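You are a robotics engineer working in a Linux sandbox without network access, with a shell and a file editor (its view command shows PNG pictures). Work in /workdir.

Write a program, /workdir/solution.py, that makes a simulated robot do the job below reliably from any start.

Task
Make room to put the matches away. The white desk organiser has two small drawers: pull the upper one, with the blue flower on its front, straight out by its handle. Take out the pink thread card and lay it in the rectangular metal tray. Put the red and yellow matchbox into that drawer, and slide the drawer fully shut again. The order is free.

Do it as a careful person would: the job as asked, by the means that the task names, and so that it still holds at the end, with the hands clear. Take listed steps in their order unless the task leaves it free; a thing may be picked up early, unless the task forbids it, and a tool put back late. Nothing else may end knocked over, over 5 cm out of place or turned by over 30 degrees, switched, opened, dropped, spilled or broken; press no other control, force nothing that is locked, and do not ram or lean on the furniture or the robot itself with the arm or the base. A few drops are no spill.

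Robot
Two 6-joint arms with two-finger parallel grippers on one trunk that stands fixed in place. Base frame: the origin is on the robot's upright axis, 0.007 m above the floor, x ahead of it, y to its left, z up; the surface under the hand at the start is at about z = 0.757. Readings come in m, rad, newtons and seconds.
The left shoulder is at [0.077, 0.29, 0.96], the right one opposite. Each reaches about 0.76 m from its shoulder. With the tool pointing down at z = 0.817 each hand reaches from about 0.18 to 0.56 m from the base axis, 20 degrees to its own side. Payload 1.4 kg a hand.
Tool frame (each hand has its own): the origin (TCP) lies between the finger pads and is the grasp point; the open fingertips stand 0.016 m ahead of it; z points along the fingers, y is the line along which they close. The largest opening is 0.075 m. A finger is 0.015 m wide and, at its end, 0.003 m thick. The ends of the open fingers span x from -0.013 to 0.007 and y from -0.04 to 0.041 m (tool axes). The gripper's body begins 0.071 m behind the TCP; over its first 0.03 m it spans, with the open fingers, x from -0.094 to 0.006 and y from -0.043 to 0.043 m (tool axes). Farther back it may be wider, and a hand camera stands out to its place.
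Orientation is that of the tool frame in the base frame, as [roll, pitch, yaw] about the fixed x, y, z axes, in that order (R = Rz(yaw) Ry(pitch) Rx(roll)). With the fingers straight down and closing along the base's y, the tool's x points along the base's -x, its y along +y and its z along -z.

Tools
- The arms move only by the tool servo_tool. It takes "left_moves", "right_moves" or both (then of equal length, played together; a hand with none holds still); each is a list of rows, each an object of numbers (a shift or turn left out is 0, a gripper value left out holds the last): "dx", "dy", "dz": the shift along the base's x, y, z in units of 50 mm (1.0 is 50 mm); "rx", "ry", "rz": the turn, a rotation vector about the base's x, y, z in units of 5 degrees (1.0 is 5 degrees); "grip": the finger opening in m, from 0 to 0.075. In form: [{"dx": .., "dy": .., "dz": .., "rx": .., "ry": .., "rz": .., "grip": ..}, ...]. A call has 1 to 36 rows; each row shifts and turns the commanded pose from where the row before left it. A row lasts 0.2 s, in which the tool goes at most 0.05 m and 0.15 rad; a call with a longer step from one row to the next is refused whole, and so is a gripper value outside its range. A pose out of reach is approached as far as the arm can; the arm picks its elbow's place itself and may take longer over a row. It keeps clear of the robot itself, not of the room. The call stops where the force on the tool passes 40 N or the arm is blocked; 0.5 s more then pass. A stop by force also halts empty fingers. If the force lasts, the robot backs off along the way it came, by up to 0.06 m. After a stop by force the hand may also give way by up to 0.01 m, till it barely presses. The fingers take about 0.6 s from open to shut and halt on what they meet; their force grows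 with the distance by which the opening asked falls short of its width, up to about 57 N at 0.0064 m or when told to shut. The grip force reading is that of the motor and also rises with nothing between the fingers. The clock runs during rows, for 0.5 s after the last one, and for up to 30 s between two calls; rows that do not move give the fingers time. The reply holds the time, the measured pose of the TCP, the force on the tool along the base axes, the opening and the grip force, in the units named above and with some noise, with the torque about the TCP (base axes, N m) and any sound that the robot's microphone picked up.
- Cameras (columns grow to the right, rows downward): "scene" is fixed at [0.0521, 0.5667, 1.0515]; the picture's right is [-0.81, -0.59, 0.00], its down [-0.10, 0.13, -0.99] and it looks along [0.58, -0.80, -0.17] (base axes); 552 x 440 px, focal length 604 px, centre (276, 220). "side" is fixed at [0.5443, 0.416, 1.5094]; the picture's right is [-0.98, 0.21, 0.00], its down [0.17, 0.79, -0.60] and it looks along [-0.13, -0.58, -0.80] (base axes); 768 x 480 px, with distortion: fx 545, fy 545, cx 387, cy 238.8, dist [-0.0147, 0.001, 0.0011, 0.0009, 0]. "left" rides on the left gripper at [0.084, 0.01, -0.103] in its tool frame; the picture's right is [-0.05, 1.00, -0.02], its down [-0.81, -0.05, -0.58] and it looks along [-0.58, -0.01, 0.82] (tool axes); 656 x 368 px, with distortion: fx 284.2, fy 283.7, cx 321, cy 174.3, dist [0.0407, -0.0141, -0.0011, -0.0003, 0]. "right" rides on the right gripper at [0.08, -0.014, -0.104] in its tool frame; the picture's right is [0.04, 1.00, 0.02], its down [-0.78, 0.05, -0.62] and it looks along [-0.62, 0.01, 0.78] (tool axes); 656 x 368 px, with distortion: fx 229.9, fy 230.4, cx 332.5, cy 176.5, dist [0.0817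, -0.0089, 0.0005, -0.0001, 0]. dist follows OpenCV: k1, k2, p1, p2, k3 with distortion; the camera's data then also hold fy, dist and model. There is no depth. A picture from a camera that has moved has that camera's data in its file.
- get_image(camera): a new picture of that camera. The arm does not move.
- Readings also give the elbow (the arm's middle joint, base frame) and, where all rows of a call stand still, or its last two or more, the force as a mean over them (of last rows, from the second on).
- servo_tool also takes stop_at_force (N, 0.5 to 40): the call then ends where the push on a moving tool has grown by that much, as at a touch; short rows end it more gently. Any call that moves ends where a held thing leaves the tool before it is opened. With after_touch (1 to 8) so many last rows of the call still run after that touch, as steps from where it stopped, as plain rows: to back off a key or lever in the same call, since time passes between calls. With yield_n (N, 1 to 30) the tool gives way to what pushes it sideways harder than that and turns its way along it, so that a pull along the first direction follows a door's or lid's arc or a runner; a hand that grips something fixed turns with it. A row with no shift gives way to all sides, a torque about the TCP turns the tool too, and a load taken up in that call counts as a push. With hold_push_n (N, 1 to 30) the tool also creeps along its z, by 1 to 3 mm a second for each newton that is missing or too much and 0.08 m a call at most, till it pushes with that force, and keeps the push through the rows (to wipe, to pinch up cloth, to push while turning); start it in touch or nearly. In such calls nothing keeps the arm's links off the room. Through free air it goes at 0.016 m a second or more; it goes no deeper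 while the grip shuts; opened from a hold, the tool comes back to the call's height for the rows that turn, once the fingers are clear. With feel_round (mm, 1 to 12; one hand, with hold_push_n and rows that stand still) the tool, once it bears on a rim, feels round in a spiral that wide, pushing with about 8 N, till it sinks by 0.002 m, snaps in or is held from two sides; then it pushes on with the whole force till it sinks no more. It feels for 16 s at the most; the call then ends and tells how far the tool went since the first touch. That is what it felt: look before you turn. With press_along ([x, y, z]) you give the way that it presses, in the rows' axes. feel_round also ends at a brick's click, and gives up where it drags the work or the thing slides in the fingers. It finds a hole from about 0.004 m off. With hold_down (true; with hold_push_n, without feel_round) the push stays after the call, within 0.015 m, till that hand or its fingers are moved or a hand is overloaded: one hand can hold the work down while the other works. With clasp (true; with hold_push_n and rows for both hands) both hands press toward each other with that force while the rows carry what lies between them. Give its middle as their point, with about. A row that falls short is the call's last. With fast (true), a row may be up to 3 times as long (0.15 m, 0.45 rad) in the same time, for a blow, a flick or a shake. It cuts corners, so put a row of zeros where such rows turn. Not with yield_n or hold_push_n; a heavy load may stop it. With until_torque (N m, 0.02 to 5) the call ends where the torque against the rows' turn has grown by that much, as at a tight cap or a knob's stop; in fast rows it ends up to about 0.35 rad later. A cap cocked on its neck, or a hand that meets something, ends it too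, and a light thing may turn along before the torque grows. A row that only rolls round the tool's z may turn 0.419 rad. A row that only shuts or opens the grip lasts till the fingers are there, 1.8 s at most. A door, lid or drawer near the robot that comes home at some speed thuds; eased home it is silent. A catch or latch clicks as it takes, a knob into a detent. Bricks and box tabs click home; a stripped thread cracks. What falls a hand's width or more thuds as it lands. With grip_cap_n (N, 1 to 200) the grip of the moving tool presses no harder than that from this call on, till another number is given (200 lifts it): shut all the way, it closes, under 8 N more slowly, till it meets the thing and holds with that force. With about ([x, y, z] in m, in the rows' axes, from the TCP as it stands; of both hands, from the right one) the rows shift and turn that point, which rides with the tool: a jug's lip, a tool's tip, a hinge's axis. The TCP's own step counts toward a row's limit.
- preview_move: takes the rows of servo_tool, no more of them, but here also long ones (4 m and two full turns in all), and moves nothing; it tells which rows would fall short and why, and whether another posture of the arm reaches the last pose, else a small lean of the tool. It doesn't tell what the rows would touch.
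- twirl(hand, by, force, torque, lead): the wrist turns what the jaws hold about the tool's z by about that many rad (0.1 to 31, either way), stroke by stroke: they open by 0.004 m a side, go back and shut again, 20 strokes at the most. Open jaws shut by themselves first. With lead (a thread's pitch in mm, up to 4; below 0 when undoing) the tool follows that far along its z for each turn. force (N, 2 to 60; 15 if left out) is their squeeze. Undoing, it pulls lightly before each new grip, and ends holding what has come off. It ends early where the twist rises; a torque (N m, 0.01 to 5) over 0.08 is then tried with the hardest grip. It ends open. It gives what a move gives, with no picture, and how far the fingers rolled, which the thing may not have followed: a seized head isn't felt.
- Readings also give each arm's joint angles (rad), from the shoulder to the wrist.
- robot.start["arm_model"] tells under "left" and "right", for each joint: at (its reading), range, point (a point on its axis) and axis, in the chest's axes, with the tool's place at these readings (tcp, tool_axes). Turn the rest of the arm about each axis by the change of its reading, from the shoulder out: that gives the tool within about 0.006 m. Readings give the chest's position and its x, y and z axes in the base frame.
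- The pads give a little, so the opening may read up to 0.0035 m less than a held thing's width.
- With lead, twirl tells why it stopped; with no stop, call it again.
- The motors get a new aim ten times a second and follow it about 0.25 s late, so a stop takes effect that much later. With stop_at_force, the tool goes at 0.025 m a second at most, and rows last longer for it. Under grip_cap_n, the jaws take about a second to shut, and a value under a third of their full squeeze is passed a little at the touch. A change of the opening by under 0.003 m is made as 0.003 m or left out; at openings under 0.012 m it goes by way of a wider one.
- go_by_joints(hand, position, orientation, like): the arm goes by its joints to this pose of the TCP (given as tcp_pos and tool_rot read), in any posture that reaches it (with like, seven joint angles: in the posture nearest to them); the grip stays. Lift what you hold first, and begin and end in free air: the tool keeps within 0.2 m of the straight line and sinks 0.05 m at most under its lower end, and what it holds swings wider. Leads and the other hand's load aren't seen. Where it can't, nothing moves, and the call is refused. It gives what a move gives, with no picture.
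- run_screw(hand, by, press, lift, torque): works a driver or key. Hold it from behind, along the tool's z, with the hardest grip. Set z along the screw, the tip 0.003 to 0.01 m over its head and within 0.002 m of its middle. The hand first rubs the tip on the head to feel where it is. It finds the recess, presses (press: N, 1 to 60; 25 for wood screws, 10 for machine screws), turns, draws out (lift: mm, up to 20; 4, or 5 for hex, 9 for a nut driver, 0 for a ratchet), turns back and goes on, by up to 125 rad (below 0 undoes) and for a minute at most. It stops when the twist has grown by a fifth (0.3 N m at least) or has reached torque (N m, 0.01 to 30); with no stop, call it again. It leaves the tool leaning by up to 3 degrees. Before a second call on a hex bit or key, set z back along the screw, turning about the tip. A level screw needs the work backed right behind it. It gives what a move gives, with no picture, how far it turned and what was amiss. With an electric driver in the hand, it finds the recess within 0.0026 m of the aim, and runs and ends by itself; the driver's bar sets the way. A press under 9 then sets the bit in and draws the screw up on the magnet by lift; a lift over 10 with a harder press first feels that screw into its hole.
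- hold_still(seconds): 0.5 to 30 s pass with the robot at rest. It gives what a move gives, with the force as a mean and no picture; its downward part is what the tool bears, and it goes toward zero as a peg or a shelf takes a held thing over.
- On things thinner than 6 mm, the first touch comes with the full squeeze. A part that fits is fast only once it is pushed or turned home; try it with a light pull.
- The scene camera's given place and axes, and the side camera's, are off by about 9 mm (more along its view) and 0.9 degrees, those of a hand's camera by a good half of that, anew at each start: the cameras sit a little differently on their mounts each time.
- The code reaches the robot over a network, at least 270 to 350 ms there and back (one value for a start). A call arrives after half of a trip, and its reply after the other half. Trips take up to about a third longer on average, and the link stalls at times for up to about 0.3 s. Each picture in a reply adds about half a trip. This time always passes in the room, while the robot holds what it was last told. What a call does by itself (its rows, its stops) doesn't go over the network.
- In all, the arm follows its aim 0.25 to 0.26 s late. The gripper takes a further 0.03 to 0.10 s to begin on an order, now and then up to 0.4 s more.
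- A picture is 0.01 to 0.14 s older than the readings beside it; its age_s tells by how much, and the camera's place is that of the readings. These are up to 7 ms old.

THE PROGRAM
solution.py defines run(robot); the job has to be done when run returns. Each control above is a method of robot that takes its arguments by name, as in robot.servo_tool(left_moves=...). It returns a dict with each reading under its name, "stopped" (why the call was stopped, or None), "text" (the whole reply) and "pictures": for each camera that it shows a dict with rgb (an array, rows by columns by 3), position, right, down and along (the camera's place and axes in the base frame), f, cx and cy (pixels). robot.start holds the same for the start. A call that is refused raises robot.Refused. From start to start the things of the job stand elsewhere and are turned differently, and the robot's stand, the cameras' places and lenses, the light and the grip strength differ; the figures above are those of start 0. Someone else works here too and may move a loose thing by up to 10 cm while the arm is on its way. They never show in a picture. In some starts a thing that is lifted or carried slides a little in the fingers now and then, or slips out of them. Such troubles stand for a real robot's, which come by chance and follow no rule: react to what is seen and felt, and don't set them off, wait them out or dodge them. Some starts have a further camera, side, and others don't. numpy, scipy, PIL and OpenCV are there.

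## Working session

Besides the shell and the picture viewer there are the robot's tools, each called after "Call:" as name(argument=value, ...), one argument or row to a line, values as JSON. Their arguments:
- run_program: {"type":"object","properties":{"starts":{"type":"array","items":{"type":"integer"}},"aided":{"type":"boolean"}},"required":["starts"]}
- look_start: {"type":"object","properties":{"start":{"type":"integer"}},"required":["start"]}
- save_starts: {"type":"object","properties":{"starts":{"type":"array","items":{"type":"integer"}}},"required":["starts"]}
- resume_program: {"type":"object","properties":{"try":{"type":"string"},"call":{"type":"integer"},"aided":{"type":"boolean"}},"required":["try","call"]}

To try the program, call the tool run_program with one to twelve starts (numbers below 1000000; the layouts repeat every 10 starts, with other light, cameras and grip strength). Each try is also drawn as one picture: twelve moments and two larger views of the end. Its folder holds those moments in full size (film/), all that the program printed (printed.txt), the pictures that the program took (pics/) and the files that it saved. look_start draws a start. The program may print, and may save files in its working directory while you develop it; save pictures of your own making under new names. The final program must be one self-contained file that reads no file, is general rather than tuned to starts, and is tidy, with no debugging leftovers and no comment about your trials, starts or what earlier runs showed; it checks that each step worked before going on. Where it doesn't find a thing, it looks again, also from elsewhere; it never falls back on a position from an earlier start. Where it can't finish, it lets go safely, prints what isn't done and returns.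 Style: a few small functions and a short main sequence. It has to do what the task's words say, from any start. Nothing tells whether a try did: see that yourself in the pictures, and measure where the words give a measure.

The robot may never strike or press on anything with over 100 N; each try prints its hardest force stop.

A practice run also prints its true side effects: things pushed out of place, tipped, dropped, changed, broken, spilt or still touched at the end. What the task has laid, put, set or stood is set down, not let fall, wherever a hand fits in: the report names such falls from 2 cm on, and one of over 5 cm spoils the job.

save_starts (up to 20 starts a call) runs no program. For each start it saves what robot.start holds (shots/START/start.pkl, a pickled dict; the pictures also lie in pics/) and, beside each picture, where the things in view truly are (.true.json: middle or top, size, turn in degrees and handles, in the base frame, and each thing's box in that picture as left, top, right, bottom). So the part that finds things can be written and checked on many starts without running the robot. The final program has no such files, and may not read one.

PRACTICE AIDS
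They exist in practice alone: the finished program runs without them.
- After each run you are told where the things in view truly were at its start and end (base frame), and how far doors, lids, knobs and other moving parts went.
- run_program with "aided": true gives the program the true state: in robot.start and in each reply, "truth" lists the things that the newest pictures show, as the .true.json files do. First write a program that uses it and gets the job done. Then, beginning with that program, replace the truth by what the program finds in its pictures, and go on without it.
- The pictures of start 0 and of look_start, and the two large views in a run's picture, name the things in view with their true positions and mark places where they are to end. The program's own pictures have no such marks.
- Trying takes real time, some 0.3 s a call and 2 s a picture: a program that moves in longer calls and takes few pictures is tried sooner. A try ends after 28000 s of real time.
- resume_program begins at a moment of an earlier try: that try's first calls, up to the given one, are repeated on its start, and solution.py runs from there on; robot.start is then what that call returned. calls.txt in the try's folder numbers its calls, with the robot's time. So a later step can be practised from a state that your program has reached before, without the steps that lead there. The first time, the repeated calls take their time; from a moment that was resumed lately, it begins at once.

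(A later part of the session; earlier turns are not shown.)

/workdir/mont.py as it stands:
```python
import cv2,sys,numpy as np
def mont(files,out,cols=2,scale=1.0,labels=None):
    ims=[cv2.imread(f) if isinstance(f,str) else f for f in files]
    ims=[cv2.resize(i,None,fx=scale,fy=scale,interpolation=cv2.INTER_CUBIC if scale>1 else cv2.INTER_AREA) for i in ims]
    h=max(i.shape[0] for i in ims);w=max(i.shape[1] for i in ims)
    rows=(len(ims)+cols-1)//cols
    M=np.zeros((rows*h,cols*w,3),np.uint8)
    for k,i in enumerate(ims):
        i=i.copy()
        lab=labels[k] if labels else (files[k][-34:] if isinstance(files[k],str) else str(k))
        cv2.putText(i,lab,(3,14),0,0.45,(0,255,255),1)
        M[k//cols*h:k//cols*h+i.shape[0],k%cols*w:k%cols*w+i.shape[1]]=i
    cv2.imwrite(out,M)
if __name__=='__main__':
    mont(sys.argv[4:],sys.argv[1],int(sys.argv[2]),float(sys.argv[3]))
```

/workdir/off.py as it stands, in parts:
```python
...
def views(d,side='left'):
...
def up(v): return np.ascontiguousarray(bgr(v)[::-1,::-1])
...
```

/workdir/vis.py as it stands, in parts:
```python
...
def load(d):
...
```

```bash
cd /workdir && cat runs/009_start12/say.txt | cut -c1-200; tail -n 6 runs/009_start11/say.txt runs/009_start13/say.txt; cat > t13.py <<'E'
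from off import *
ims=[]
for s in (11,13):
    arm,V=views(f'runs/009_start{s}'); ims+=[up(v) for v in V[-2:]]
    L=pickle.load(open(f'runs/009_start{s}/log.pkl','rb'))
    for k,(tag,r) in enumerate(L):
        for t in r.get('truth',[]):
            if t['name']=='pink thread card': print(s,k,tag,t)
mont(ims,'v/a.png',2,1)
E
python3 t13.py
```

```text
1 R get_bearings/park t4 tip (214 -449 226) lag (0 -1 -1) F (-2 3 -4) g74.9 0.1  
2 L get_bearings/survey t6 tip (406 168 171) lag (-2 2 -7) F (0 -0 1) g74.9 0.2  
3 ORG 0.87
5 L get_bearings/study t10 tip (-105 0 148) lag (-1 -0 -4) F (-7 0 -2) g74.9 0.1  
6 ORG 0.81
7 L get_bearings/study t12 tip (-105 7 101) lag (0 2 -2) F (3 -1 3) g74.9 0.0  
8 ORG 0.78
9 L get_bearings/study t15 tip (-99 4 125) lag (-1 -0 3) F (4 -0 1) g74.9 0.2  
10 ORG 0.78
11 L get_bearings/study t18 tip (-86 -3 115) lag (-0 -0 -5) F (-0 -1 4) g74.9 0.0  
12 ORG 0.82
CAL O [0.5589 0.2671 0.7736] 4.8 dq [ 0.  -0.4  0.9  3.1 -3.2  1.1] mount [ 0.3 -4.1 -1.3 -0.8  0.4 -0.2] [0.34, 0.34, 0.51, 0.47]
13 L get_bearings t21 tip (-113 125 143) lag (2 1 6) F (4 -2 -2) g74.9 0.1  
15 R get_bearings/study t26 tip (-129 -201 165) lag (2 4 -0) F (-7 -7 -3) g74.9 0.1  
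16 ORG 0.64
17 R get_bearings/study t28 tip (-78 -160 149) lag (2 4 -3) F (-5 -6 -1) g74.9 0.1  
18 ORG 0.74
19 R get_bearings/study t31 tip (-83 -150 160) lag (-0 0 -5) F (-9 -11 -3) g74.9 0.0  
20 ORG 0.68
CAL O [0.58   0.2764 0.7727] 5.5 dq [0.  0.1 0.  0.4 1.3 1.4] mount [ 3.8  0.4 13.3 -0.8  0.2  0.2] [0.31, 0.28, 0.34]
21 R get_bearings t35 tip (-90 -291 162) lag (-2 -2 5) F (4 4 -1) g74.9 0.0  
22 L inspect_drawer/travel t38 tip (-105 -0 146) lag (-1 0 -2) F (-7 0 -2) g74.9 0.1  
23 TRACK [-0.5  0.4 -0.9 -0.1  0.2 -0. ]
23 OPENING -1.0 0.0
24 R open_drawer/slide_drawer t41 tip (68 -215 91) lag (-1 3 -9) F (-10 -7 2) g0.0 37.6  
25 R slide_drawer/ease t43 tip (67 -211 65) lag (0 2 -5) F (-7 -4 3) g0.0 37.3  
26 R slide_drawer/ease t44 tip (71 -211 65) lag (-2 0 -13) F (4 3 0) g0.0 37.4  
27 R slide_drawer/press_down t47 tip (67 -211 55) lag (-57 -38 -131) F (-1 -1 12) g0.0 36.7  
28 L slide_drawer/pull t52 tip (-31 -16 86) lag (1 1 -4) F (-4 1 2) g23.9 0.1  
29 L pull/ease t53 tip (-18 -15 82) lag (0 1 -4) F (-3 2 3) g23.9 0.0  
30 L pull/ease t54 tip (-6 -15 82) lag (2 1 -4) F (-1 0 0) g23.9 0.1  
31 L pull/set_grip t56 tip (-5 -15 80) lag (2 1 -3) F (-3 1 1) g3.8 35.5  
32 L pull/ease t58 tip (-23 -17 80) lag (-6 2 -2) F (7 -2 -0) g3.8 35.7  
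33 L pull/ease t60 tip (-73 -18 80) lag (-8 5 -1) F (4 -1 0) g3.4 34.5  
34 L pull/ease t61 tip (-92 -16 79) lag (-8 7 0) F (5 -2 0) g3.8 35.4  
35 L pull/set_grip t63 tip (-98 -10 78) lag (-2 2 2) F (1 1 -2) g29.6 0.0  
36 L slide_drawer/pull t66 tip (-133 8 143) lag (3 -2 6) F (-2 1 -2) g29.6 0.2  
37 R open_drawer/slide_drawer t69 tip (66 -213 70) lag (2 1 17) F (4 4 -4) g0.0 37.2  
38 R open_drawer/slide_drawer t72 tip (-90 -292 163) lag (-2 -1 4) F (5 3 -1) g0.0 37.0  
39 L inspect_drawer/travel t75 tip (-106 1 145) lag (1 -1 -1) F (-6 0 -1) g74.9 0.0  
40 TRACK [ 0.2 -0.3 -0.7 -0.1  0.2  0.1]
40 OPENING 85.5 0.085
41 R slide_drawer/park t81 tip (-433 -684 211) lag (-1 -3 1) F (-2 3 -3) g0.0 37.0  
42 L bring/set_grip t82 tip (-106 2 145) lag (1 -1 -1) F (-4 1 -1) g74.9 0.0  
43 L look_at/travel t85 tip (-77 7 187) lag (1 -2 -3) F (-10 1 -4) g74.9 0.2  
44 SPOT thread card (-36 -5 52) 12 h12 true (-42 -7 57) 12 tilt 0
45 L pick/travel t89 tip (-36 -5 106) lag (2 0 -1) F (-7 0 0) g58.9 0.1  
46 L lower/ease t91 tip (-34 -5 85) lag (1 1 -4) F (-0 -0 2) g58.9 0.1  
47 L lower/ease t93 tip (-33 -5 66) lag (-1 1 -5) F (2 -1 2) g58.9 0.0  
48 L lower/ease t94 tip (-34 -5 54) lag (-1 1 -5) F (0 -1 2) g58.9 0.1  
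49 L pick/set_grip t96 tip (-34 -5 54) lag (-1 1 -5) F (1 -1 1) g46.4 13.3  
50 L bring/pick t98 tip (-37 -5 97) lag (2 1 9) F (-0 0 -3) g46.4 13.2  
51 L look_at/travel t102 tip (-229 -44 133) lag (0 -2 -1) F (-2 2 -1) g46.0 14.3  
52 SPOT tray (-268 -282 4) 128 h16 true (-263 -275 8) 129 tilt 0
53 L look_at/travel t105 tip (-284 -252 139) lag (-1 -3 -3) F (-3 5 -2) g46.0 13.5  
54 SPOT tray (-260 -282 4) 128 h16 true (-263 -275 8) 129 tilt 0
55 L lay/travel t108 tip (-259 -283 42) lag (0 -1 4) F (2 -3 -1) g46.0 13.3  
56 L lower/ease t109 tip (-260 -284 38) lag (1 -0 0) F (-0 -2 1) g46.0 13.0  
57 L lower/ease t110 tip (-258 -285 23) lag (0 1 -4) F (-2 0 3) g46.0 13.5  
58 L lower/ease t112 tip (-257 -287 10) lag (-1 4 -9) F (-0 2 5) g46.0 12.8  
59 L lay/set_grip t114 tip (-257 -286 10) lag (-2 3 -8) F (-2 3 2) g60.0 0.0  
60 L bring/lay t115 tip (-260 -282 40) lag (2 -2 6) F (1 0 -4) g60.0 0.0  
61 L bring/set_grip t117 tip (-260 -282 41) lag (1 -1 5) F (-0 -1 -3) g74.9 0.0  
62 L look_at/travel t119 tip (-277 -255 138) lag (-1 -0 -1) F (-3 5 -2) g74.9 0.0  
63 SPOT thread card (-263 -285 0) 130 h12 true (-262 -278 10) 130 tilt 0
64 L look_at/travel t121 tip (-280 -257 133) lag (0 -1 -1) F (2 -2 1) g74.9 0.1  
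65 SPOT tray (-260 -282 4) 128 h16 true (-264 -276 8) 129 tilt 0
66 L bring/set_grip t123 tip (-280 -257 133) lag (0 -1 -1) F (2 -1 1) g74.9 0.0  
67 L look_at/travel t126 tip (-229 -45 132) lag (0 -1 1) F (2 -2 1) g74.9 0.1  
68 SPOT matchbox (-166 -96 0) 66 h20 true (-162 -94 10) 65 tilt 0
69 L look_at/travel t128 tip (-193 -81 133) lag (-1 0 -1) F (-3 2 -1) g74.9 0.0  
70 SPOT matchbox (-165 -97 0) 66 h20 true (-162 -94 10) 65 tilt 0
71 L pick/travel t131 tip (-164 -99 42) lag (0 2 0) F (1 0 -0) g74.9 0.1  
72 L lower/ease t132 tip (-163 -99 34) lag (-0 2 -4) F (-0 -0 3) g74.9 0.1  
73 L lower/ease t134 tip (-162 -97 13) lag (-2 2 -3) F (-0 -0 2) g74.9 0.0  
74 L lower/ease t135 tip (-164 -97 2) lag (-2 1 -3) F (-3 2 2) g74.9 0.1  
75 L pick/set_grip t138 tip (-164 -97 2) lag (-2 1 -3) F (-1 1 3) g49.8 9.5  
76 L bring/pick t140 tip (-165 -96 36) lag (2 -1 6) F (-0 0 -3) g49.8 9.9  
77 L lay/travel t143 tip (-42 1 105) lag (-0 -1 1) F (-8 -0 -2) g49.8 9.0  
78 L lower/ease t144 tip (-41 0 88) lag (-2 -1 -5) F (-0 -0 2) g49.8 9.0  
79 L lower/ease t146 tip (-43 -0 66) lag (-1 -1 -6) F (1 -1 2) g49.8 9.0  
80 L lower/ease t147 tip (-41 -1 56) lag (-3 0 -9) F (0 -1 3) g49.8 9.1  
81 L lay/set_grip t148 tip (-41 -1 55) lag (-2 -0 -7) F (-2 -1 2) g63.8 0.1  
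82 L bring/lay t150 tip (-44 -0 96) lag (1 0 10) F (0 0 -4) g63.8 0.1  
83 L bring/set_grip t152 tip (-44 -0 96) lag (1 0 10) F (2 0 -1) g74.9 0.1  
84 L look_at/travel t155 tip (-76 4 184) lag (0 1 0) F (-5 1 -2) g74.9 0.0  
85 SPOT matchbox (-35 2 52) 90 h20 true (-40 -0 61) 90 tilt 0
86 L inspect_drawer/travel t159 tip (-109 1 144) lag (4 -1 0) F (-7 1 -3) g74.9 0.2  
87 TRACK [-0.1  0.3 -0.7 -0.   0.2  0.1]
87 OPENING 86.0 0.085
88 R shut_drawer/slide_drawer t166 tip (69 -214 91) lag (-1 2 -9) F (-9 -7 2) g0.0 37.1  
89 R slide_drawer/ease t168 tip (68 -211 65) lag (-0 2 -5) F (-1 -2 1) g0.0 37.3  
90 R slide_drawer/ease t169 tip (70 -210 64) lag (-2 -0 -12) F (-0 -2 2) g0.0 37.4  
91 R slide_drawer/press_down t172 tip (67 -210 54) lag (-58 -39 -134) F (-1 -0 12) g0.0 37.1  
92 L slide_drawer/push t177 tip (-116 -15 64) lag (1 -0 -0) F (0 0 -3) g13.7 0.0  
93 L push/ease t178 tip (-102 -17 65) lag (2 2 -3) F (-2 0 2) g0.0 16.7  
94 L push/ease t180 tip (-62 -16 66) lag (4 2 -6) F (-5 -0 3) g0.0 17.2  
95 L push/ease t182 tip (-7 -15 65) lag (3 1 -9) F (-6 0 4) g0.0 16.3  
96 L push/ease t184 tip (4 -13 64) lag (4 -0 -10) F (-7 1 5) g0.0 16.5   heard: thud
97 L slide_drawer/push t188 tip (-133 6 144) lag (3 -0 4) F (0 0 -2) g0.0 16.9  
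98 R shut_drawer/slide_drawer t192 tip (68 -212 77) lag (-0 -0 10) F (4 2 -2) g0.0 37.7  
99 R shut_drawer/slide_drawer t194 tip (-85 -291 162) lag (-6 -2 4) F (5 3 -3) g0.0 37.5  
100 L inspect_drawer/travel t197 tip (-106 -2 147) lag (0 2 -3) F (-7 -0 -2) g74.9 0.0  
101 TRACK [ 6.9  1.5 -1.  -0.1  0.1 -1.7]
101 OPENING -1.5 0.0
102 R slide_drawer/park t203 tip (-421 -699 213) lag (-1 -2 -1) F (-4 5 -4) g0.0 37.2  
==> runs/009_start11/say.txt <==
40 TRACK [-1.1 -0.  -0.1 -0.3  0.5 -0.6]
40 OPENING 83.5 0.0836
41 R slide_drawer/park t82 tip (-359 -618 222) lag (1 -3 2) F (-2 2 -3) g0.0 41.1  
42 L bring/set_grip t83 tip (-105 -0 145) lag (0 -1 -0) F (-4 1 -1) g74.7 0.2  
43 L look_at/travel t86 tip (-88 12 183) lag (2 -1 -2) F (-12 3 -4) g74.7 0.0  
44 SPOT thread card (-14 22 52) 14 h12 true (-11 22 58) 14 tilt 0

==> runs/009_start13/say.txt <==
40 TRACK [-0.6  0.1 -0.5  0.3  0.1 -0.2]
40 OPENING 84.5 0.0831
41 R slide_drawer/park t85 tip (-422 -560 221) lag (0 -3 1) F (-0 1 -0) g0.0 43.3  
42 L bring/set_grip t86 tip (-105 -1 147) lag (0 1 -3) F (-5 1 0) g74.7 0.1  
43 L look_at/travel t89 tip (-85 17 179) lag (-0 -0 2) F (-10 3 -4) g74.7 0.0  
44 SPOT thread card (-35 -17 52) 12 h12 true (-41 -7 57) 12 tilt 0
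11 0 start {'name': 'pink thread card', 'centre': [0.619, 0.156, 0.818], 'size': [0.045, 0.03, 0.012], 'yaw': -78.0, 'tilt': 0, 'foot_top_z': [0.812, 0.824]}
11 1 get_bearings/park {'name': 'pink thread card', 'centre': [0.619, 0.156, 0.818], 'size': [0.045, 0.03, 0.012], 'yaw': -78.0, 'tilt': 0, 'foot_top_z': [0.812, 0.824]}
11 2 get_bearings/survey {'name': 'pink thread card', 'centre': [0.619, 0.156, 0.818], 'size': [0.045, 0.03, 0.012], 'yaw': -78.0, 'tilt': 0, 'foot_top_z': [0.812, 0.824]}
11 3 get_bearings/survey {'name': 'pink thread card', 'centre': [0.619, 0.156, 0.818], 'size': [0.045, 0.03, 0.012], 'yaw': -78.0, 'tilt': 0, 'foot_top_z': [0.812, 0.824]}
11 4 get_bearings/study {'name': 'pink thread card', 'centre': [0.619, 0.156, 0.818], 'size': [0.045, 0.03, 0.012], 'yaw': -78.0, 'tilt': 0, 'foot_top_z': [0.812, 0.824]}
11 5 get_bearings/study {'name': 'pink thread card', 'centre': [0.619, 0.156, 0.818], 'size': [0.045, 0.03, 0.012], 'yaw': -78.0, 'tilt': 0, 'foot_top_z': [0.812, 0.824]}
11 6 get_bearings/study {'name': 'pink thread card', 'centre': [0.619, 0.156, 0.818], 'size': [0.045, 0.03, 0.012], 'yaw': -78.0, 'tilt': 0, 'foot_top_z': [0.812, 0.824]}
11 7 get_bearings/study {'name': 'pink thread card', 'centre': [0.619, 0.156, 0.818], 'size': [0.045, 0.03, 0.012], 'yaw': -78.0, 'tilt': 0, 'foot_top_z': [0.812, 0.824]}
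11 8 get_bearings/study {'name': 'pink thread card', 'centre': [0.619, 0.156, 0.818], 'size': [0.045, 0.03, 0.012], 'yaw': -78.0, 'tilt': 0, 'foot_top_z': [0.812, 0.824]}
11 9 get_bearings/study {'name': 'pink thread card', 'centre': [0.619, 0.156, 0.818], 'size': [0.045, 0.03, 0.012], 'yaw': -78.0, 'tilt': 0, 'foot_top_z': [0.812, 0.824]}
11 10 get_bearings/study {'name': 'pink thread card', 'centre': [0.619, 0.156, 0.818], 'size': [0.045, 0.03, 0.012], 'yaw': -78.0, 'tilt': 0, 'foot_top_z': [0.812, 0.824]}
11 11 get_bearings/study {'name': 'pink thread card', 'centre': [0.619, 0.156, 0.818], 'size': [0.045, 0.03, 0.012], 'yaw': -78.0, 'tilt': 0, 'foot_top_z': [0.812, 0.824]}
11 12 get_bearings/study {'name': 'pink thread card', 'centre': [0.619, 0.156, 0.818], 'size': [0.045, 0.03, 0.012], 'yaw': -78.0, 'tilt': 0, 'foot_top_z': [0.812, 0.824]}
11 13 get_bearings {'name': 'pink thread card', 'centre': [0.619, 0.156, 0.818], 'size': [0.045, 0.03, 0.012], 'yaw': -78.0, 'tilt': 0, 'foot_top_z': [0.812, 0.824]}
11 14 get_bearings/study {'name': 'pink thread card', 'centre': [0.619, 0.156, 0.818], 'size': [0.045, 0.03, 0.012], 'yaw': -78.0, 'tilt': 0, 'foot_top_z': [0.812, 0.824]}
11 15 get_bearings/study {'name': 'pink thread card', 'centre': [0.619, 0.156, 0.818], 'size': [0.045, 0.03, 0.012], 'yaw': -78.0, 'tilt': 0, 'foot_top_z': [0.812, 0.824]}
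11 16 get_bearings/study {'name': 'pink thread card', 'centre': [0.619, 0.156, 0.818], 'size': [0.045, 0.03, 0.012], 'yaw': -78.0, 'tilt': 0, 'foot_top_z': [0.812, 0.824]}
11 17 get_bearings/study {'name': 'pink thread card', 'centre': [0.619, 0.156, 0.818], 'size': [0.045, 0.03, 0.012], 'yaw': -78.0, 'tilt': 0, 'foot_top_z': [0.812, 0.824]}
11 18 get_bearings/study {'name': 'pink thread card', 'centre': [0.619, 0.156, 0.818], 'size': [0.045, 0.03, 0.012], 'yaw': -78.0, 'tilt': 0, 'foot_top_z': [0.812, 0.824]}
11 19 get_bearings/study {'name': 'pink thread card', 'centre': [0.619, 0.156, 0.818], 'size': [0.045, 0.03, 0.012], 'yaw': -78.0, 'tilt': 0, 'foot_top_z': [0.812, 0.824]}
11 20 get_bearings/study {'name': 'pink thread card', 'centre': [0.619, 0.156, 0.818], 'size': [0.045, 0.03, 0.012], 'yaw': -78.0, 'tilt': 0, 'foot_top_z': [0.812, 0.824]}
11 21 get_bearings {'name': 'pink thread card', 'centre': [0.619, 0.156, 0.818], 'size': [0.045, 0.03, 0.012], 'yaw': -78.0, 'tilt': 0, 'foot_top_z': [0.812, 0.824]}
11 22 inspect_drawer/travel {'name': 'pink thread card', 'centre': [0.619, 0.156, 0.818], 'size': [0.045, 0.03, 0.012], 'yaw': -78.0, 'tilt': 0, 'foot_top_z': [0.812, 0.824]}
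11 23 slide_drawer/inspect_drawer {'name': 'pink thread card', 'centre': [0.619, 0.156, 0.818], 'size': [0.045, 0.03, 0.012], 'yaw': -78.0, 'tilt': 0, 'foot_top_z': [0.812, 0.824]}
11 24 open_drawer/slide_drawer {'name': 'pink thread card', 'centre': [0.619, 0.156, 0.818], 'size': [0.045, 0.03, 0.012], 'yaw': -78.0, 'tilt': 0, 'foot_top_z': [0.812, 0.824]}
11 25 slide_drawer/ease {'name': 'pink thread card', 'centre': [0.619, 0.156, 0.818], 'size': [0.045, 0.03, 0.012], 'yaw': -78.0, 'tilt': 0, 'foot_top_z': [0.812, 0.824]}
11 26 slide_drawer/ease {'name': 'pink thread card', 'centre': [0.619, 0.156, 0.818], 'size': [0.045, 0.03, 0.012], 'yaw': -78.0, 'tilt': 0, 'foot_top_z': [0.812, 0.824]}
11 27 slide_drawer/press_down {'name': 'pink thread card', 'centre': [0.619, 0.156, 0.818], 'size': [0.045, 0.03, 0.012], 'yaw': -78.0, 'tilt': 0, 'foot_top_z': [0.812, 0.824]}
11 28 slide_drawer/pull {'name': 'pink thread card', 'centre': [0.619, 0.156, 0.818], 'size': [0.045, 0.03, 0.012], 'yaw': -78.0, 'tilt': 0, 'foot_top_z': [0.812, 0.824]}
11 29 pull/ease {'name': 'pink thread card', 'centre': [0.641, 0.177, 0.818], 'size': [0.045, 0.03, 0.012], 'yaw': -77.0, 'tilt': 0, 'foot_top_z': [0.812, 0.824]}
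11 30 pull/ease {'name': 'pink thread card', 'centre': [0.649, 0.184, 0.818], 'size': [0.045, 0.03, 0.012], 'yaw': -77.0, 'tilt': 0, 'foot_top_z': [0.812, 0.824]}
11 31 pull/set_grip {'name': 'pink thread card', 'centre': [0.649, 0.184, 0.818], 'size': [0.045, 0.03, 0.012], 'yaw': -77.0, 'tilt': 0, 'foot_top_z': [0.812, 0.824]}
11 32 pull/ease {'name': 'pink thread card', 'centre': [0.632, 0.184, 0.818], 'size': [0.045, 0.03, 0.012], 'yaw': -77.0, 'tilt': 0, 'foot_top_z': [0.812, 0.824]}
11 33 pull/ease {'name': 'pink thread card', 'centre': [0.583, 0.184, 0.818], 'size': [0.045, 0.03, 0.012], 'yaw': -77.0, 'tilt': 0, 'foot_top_z': [0.812, 0.824]}
11 34 pull/ease {'name': 'pink thread card', 'centre': [0.565, 0.185, 0.818], 'size': [0.045, 0.03, 0.012], 'yaw': -77.0, 'tilt': 0, 'foot_top_z': [0.812, 0.824]}
11 35 pull/set_grip {'name': 'pink thread card', 'centre': [0.565, 0.185, 0.818], 'size': [0.045, 0.03, 0.012], 'yaw': -77.0, 'tilt': 0, 'foot_top_z': [0.812, 0.824]}
11 36 slide_drawer/pull {'name': 'pink thread card', 'centre': [0.565, 0.185, 0.818], 'size': [0.045, 0.03, 0.012], 'yaw': -77.0, 'tilt': 0, 'foot_top_z': [0.812, 0.824]}
11 37 open_drawer/slide_drawer {'name': 'pink thread card', 'centre': [0.565, 0.185, 0.818], 'size': [0.045, 0.03, 0.012], 'yaw': -77.0, 'tilt': 0, 'foot_top_z': [0.812, 0.824]}
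11 38 open_drawer/slide_drawer {'name': 'pink thread card', 'centre': [0.565, 0.185, 0.818], 'size': [0.045, 0.03, 0.012], 'yaw': -77.0, 'tilt': 0, 'foot_top_z': [0.812, 0.824]}
11 39 inspect_drawer/travel {'name': 'pink thread card', 'centre': [0.565, 0.185, 0.818], 'size': [0.045, 0.03, 0.012], 'yaw': -77.0, 'tilt': 0, 'foot_top_z': [0.812, 0.824]}
11 40 slide_drawer/inspect_drawer {'name': 'pink thread card', 'centre': [0.565, 0.185, 0.818], 'size': [0.045, 0.03, 0.012], 'yaw': -77.0, 'tilt': 0, 'foot_top_z': [0.812, 0.824]}
11 41 slide_drawer/park {'name': 'pink thread card', 'centre': [0.565, 0.185, 0.818], 'size': [0.045, 0.03, 0.012], 'yaw': -77.0, 'tilt': 0, 'foot_top_z': [0.812, 0.824]}
11 42 bring/set_grip {'name': 'pink thread card', 'centre': [0.565, 0.185, 0.818], 'size': [0.045, 0.03, 0.012], 'yaw': -77.0, 'tilt': 0, 'foot_top_z': [0.812, 0.824]}
11 43 look_at/travel {'name': 'pink thread card', 'centre': [0.565, 0.185, 0.818], 'size': [0.045, 0.03, 0.012], 'yaw': -77.0, 'tilt': 0, 'foot_top_z': [0.812, 0.824]}
11 44 find/look_at {'name': 'pink thread card', 'centre': [0.565, 0.185, 0.818], 'size': [0.045, 0.03, 0.012], 'yaw': -77.0, 'tilt': 0, 'foot_top_z': [0.812, 0.824]}
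13 0 start {'name': 'pink thread card', 'centre': [0.643, 0.136, 0.818], 'size': [0.045, 0.03, 0.012], 'yaw': -74.0, 'tilt': 0, 'foot_top_z': [0.812, 0.824]}
13 1 get_bearings/park {'name': 'pink thread card', 'centre': [0.643, 0.136, 0.818], 'size': [0.045, 0.03, 0.012], 'yaw': -74.0, 'tilt': 0, 'foot_top_z': [0.812, 0.824]}
13 2 get_bearings/survey {'name': 'pink thread card', 'centre': [0.643, 0.136, 0.818], 'size': [0.045, 0.03, 0.012], 'yaw': -74.0, 'tilt': 0, 'foot_top_z': [0.812, 0.824]}
13 6 get_bearings/study {'name': 'pink thread card', 'centre': [0.643, 0.136, 0.818], 'size': [0.045, 0.03, 0.012], 'yaw': -74.0, 'tilt': 0, 'foot_top_z': [0.812, 0.824]}
13 7 get_bearings/study {'name': 'pink thread card', 'centre': [0.643, 0.136, 0.818], 'size': [0.045, 0.03, 0.012], 'yaw': -74.0, 'tilt': 0, 'foot_top_z': [0.812, 0.824]}
13 10 get_bearings/study {'name': 'pink thread card', 'centre': [0.643, 0.136, 0.818], 'size': [0.045, 0.03, 0.012], 'yaw': -74.0, 'tilt': 0, 'foot_top_z': [0.812, 0.824]}
13 11 get_bearings/study {'name': 'pink thread card', 'centre': [0.643, 0.136, 0.818], 'size': [0.045, 0.03, 0.012], 'yaw': -74.0, 'tilt': 0, 'foot_top_z': [0.812, 0.824]}
13 12 get_bearings/study {'name': 'pink thread card', 'centre': [0.643, 0.136, 0.818], 'size': [0.045, 0.03, 0.012], 'yaw': -74.0, 'tilt': 0, 'foot_top_z': [0.812, 0.824]}
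13 13 get_bearings {'name': 'pink thread card', 'centre': [0.643, 0.136, 0.818], 'size': [0.045, 0.03, 0.012], 'yaw': -74.0, 'tilt': 0, 'foot_top_z': [0.812, 0.824]}
13 14 get_bearings/study {'name': 'pink thread card', 'centre': [0.643, 0.136, 0.818], 'size': [0.045, 0.03, 0.012], 'yaw': -74.0, 'tilt': 0, 'foot_top_z': [0.812, 0.824]}
13 15 get_bearings/study {'name': 'pink thread card', 'centre': [0.643, 0.136, 0.818], 'size': [0.045, 0.03, 0.012], 'yaw': -74.0, 'tilt': 0, 'foot_top_z': [0.812, 0.824]}
13 16 get_bearings/study {'name': 'pink thread card', 'centre': [0.643, 0.136, 0.818], 'size': [0.045, 0.03, 0.012], 'yaw': -74.0, 'tilt': 0, 'foot_top_z': [0.812, 0.824]}
13 17 get_bearings/study {'name': 'pink thread card', 'centre': [0.643, 0.136, 0.818], 'size': [0.045, 0.03, 0.012], 'yaw': -74.0, 'tilt': 0, 'foot_top_z': [0.812, 0.824]}
13 18 get_bearings/study {'name': 'pink thread card', 'centre': [0.643, 0.136, 0.818], 'size': [0.045, 0.03, 0.012], 'yaw': -74.0, 'tilt': 0, 'foot_top_z': [0.812, 0.824]}
13 19 get_bearings/study {'name': 'pink thread card', 'centre': [0.643, 0.136, 0.818], 'size': [0.045, 0.03, 0.012], 'yaw': -74.0, 'tilt': 0, 'foot_top_z': [0.812, 0.824]}
13 20 get_bearings/study {'name': 'pink thread card', 'centre': [0.643, 0.136, 0.818], 'size': [0.045, 0.03, 0.012], 'yaw': -74.0, 'tilt': 0, 'foot_top_z': [0.812, 0.824]}
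13 21 get_bearings {'name': 'pink thread card', 'centre': [0.643, 0.136, 0.818], 'size': [0.045, 0.03, 0.012], 'yaw': -74.0, 'tilt': 0, 'foot_top_z': [0.812, 0.824]}
13 22 inspect_drawer/travel {'name': 'pink thread card', 'centre': [0.643, 0.136, 0.818], 'size': [0.045, 0.03, 0.012], 'yaw': -74.0, 'tilt': 0, 'foot_top_z': [0.812, 0.824]}
13 23 slide_drawer/inspect_drawer {'name': 'pink thread card', 'centre': [0.643, 0.136, 0.818], 'size': [0.045, 0.03, 0.012], 'yaw': -74.0, 'tilt': 0, 'foot_top_z': [0.812, 0.824]}
13 24 open_drawer/slide_drawer {'name': 'pink thread card', 'centre': [0.643, 0.136, 0.818], 'size': [0.045, 0.03, 0.012], 'yaw': -74.0, 'tilt': 0, 'foot_top_z': [0.812, 0.824]}
13 25 slide_drawer/ease {'name': 'pink thread card', 'centre': [0.643, 0.136, 0.818], 'size': [0.045, 0.03, 0.012], 'yaw': -74.0, 'tilt': 0, 'foot_top_z': [0.812, 0.824]}
13 26 slide_drawer/ease {'name': 'pink thread card', 'centre': [0.643, 0.136, 0.818], 'size': [0.045, 0.03, 0.012], 'yaw': -74.0, 'tilt': 0, 'foot_top_z': [0.812, 0.824]}
13 27 slide_drawer/press_down {'name': 'pink thread card', 'centre': [0.643, 0.136, 0.818], 'size': [0.045, 0.03, 0.012], 'yaw': -74.0, 'tilt': 0, 'foot_top_z': [0.812, 0.824]}
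13 28 slide_drawer/pull {'name': 'pink thread card', 'centre': [0.643, 0.136, 0.818], 'size': [0.045, 0.03, 0.012], 'yaw': -74.0, 'tilt': 0, 'foot_top_z': [0.812, 0.824]}
13 29 pull/ease {'name': 'pink thread card', 'centre': [0.643, 0.136, 0.818], 'size': [0.045, 0.03, 0.012], 'yaw': -74.0, 'tilt': 0, 'foot_top_z': [0.812, 0.824]}
13 30 pull/ease {'name': 'pink thread card', 'centre': [0.643, 0.136, 0.818], 'size': [0.045, 0.03, 0.012], 'yaw': -74.0, 'tilt': 0, 'foot_top_z': [0.812, 0.824]}
13 31 pull/set_grip {'name': 'pink thread card', 'centre': [0.643, 0.136, 0.818], 'size': [0.045, 0.03, 0.012], 'yaw': -74.0, 'tilt': 0, 'foot_top_z': [0.812, 0.824]}
13 32 pull/ease {'name': 'pink thread card', 'centre': [0.628, 0.135, 0.818], 'size': [0.045, 0.03, 0.012], 'yaw': -74.0, 'tilt': 0, 'foot_top_z': [0.812, 0.824]}
13 33 pull/ease {'name': 'pink thread card', 'centre': [0.576, 0.132, 0.818], 'size': [0.045, 0.03, 0.012], 'yaw': -74.0, 'tilt': 0, 'foot_top_z': [0.812, 0.824]}
13 34 pull/ease {'name': 'pink thread card', 'centre': [0.56, 0.131, 0.818], 'size': [0.045, 0.03, 0.012], 'yaw': -74.0, 'tilt': 0, 'foot_top_z': [0.812, 0.824]}
13 35 pull/set_grip {'name': 'pink thread card', 'centre': [0.56, 0.131, 0.818], 'size': [0.045, 0.03, 0.012], 'yaw': -74.0, 'tilt': 0, 'foot_top_z': [0.812, 0.824]}
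13 36 slide_drawer/pull {'name': 'pink thread card', 'centre': [0.56, 0.131, 0.818], 'size': [0.045, 0.03, 0.012], 'yaw': -74.0, 'tilt': 0, 'foot_top_z': [0.812, 0.824]}
13 37 open_drawer/slide_drawer {'name': 'pink thread card', 'centre': [0.56, 0.131, 0.818], 'size': [0.045, 0.03, 0.012], 'yaw': -74.0, 'tilt': 0, 'foot_top_z': [0.812, 0.824]}
13 38 open_drawer/slide_drawer {'name': 'pink thread card', 'centre': [0.56, 0.131, 0.818], 'size': [0.045, 0.03, 0.012], 'yaw': -74.0, 'tilt': 0, 'foot_top_z': [0.812, 0.824]}
13 39 inspect_drawer/travel {'name': 'pink thread card', 'centre': [0.56, 0.131, 0.818], 'size': [0.045, 0.03, 0.012], 'yaw': -74.0, 'tilt': 0, 'foot_top_z': [0.812, 0.824]}
13 40 slide_drawer/inspect_drawer {'name': 'pink thread card', 'centre': [0.56, 0.131, 0.818], 'size': [0.045, 0.03, 0.012], 'yaw': -74.0, 'tilt': 0, 'foot_top_z': [0.812, 0.824]}
13 41 slide_drawer/park {'name': 'pink thread card', 'centre': [0.56, 0.131, 0.818], 'size': [0.045, 0.03, 0.012], 'yaw': -74.0, 'tilt': 0, 'foot_top_z': [0.812, 0.824]}
13 42 bring/set_grip {'name': 'pink thread card', 'centre': [0.56, 0.131, 0.818], 'size': [0.045, 0.03, 0.012], 'yaw': -74.0, 'tilt': 0, 'foot_top_z': [0.812, 0.824]}
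13 43 look_at/travel {'name': 'pink thread card', 'centre': [0.56, 0.131, 0.818], 'size': [0.045, 0.03, 0.012], 'yaw': -74.0, 'tilt': 0, 'foot_top_z': [0.812, 0.824]}
13 44 find/look_at {'name': 'pink thread card', 'centre': [0.56, 0.131, 0.818], 'size': [0.045, 0.03, 0.012], 'yaw': -74.0, 'tilt': 0, 'foot_top_z': [0.812, 0.824]}
```

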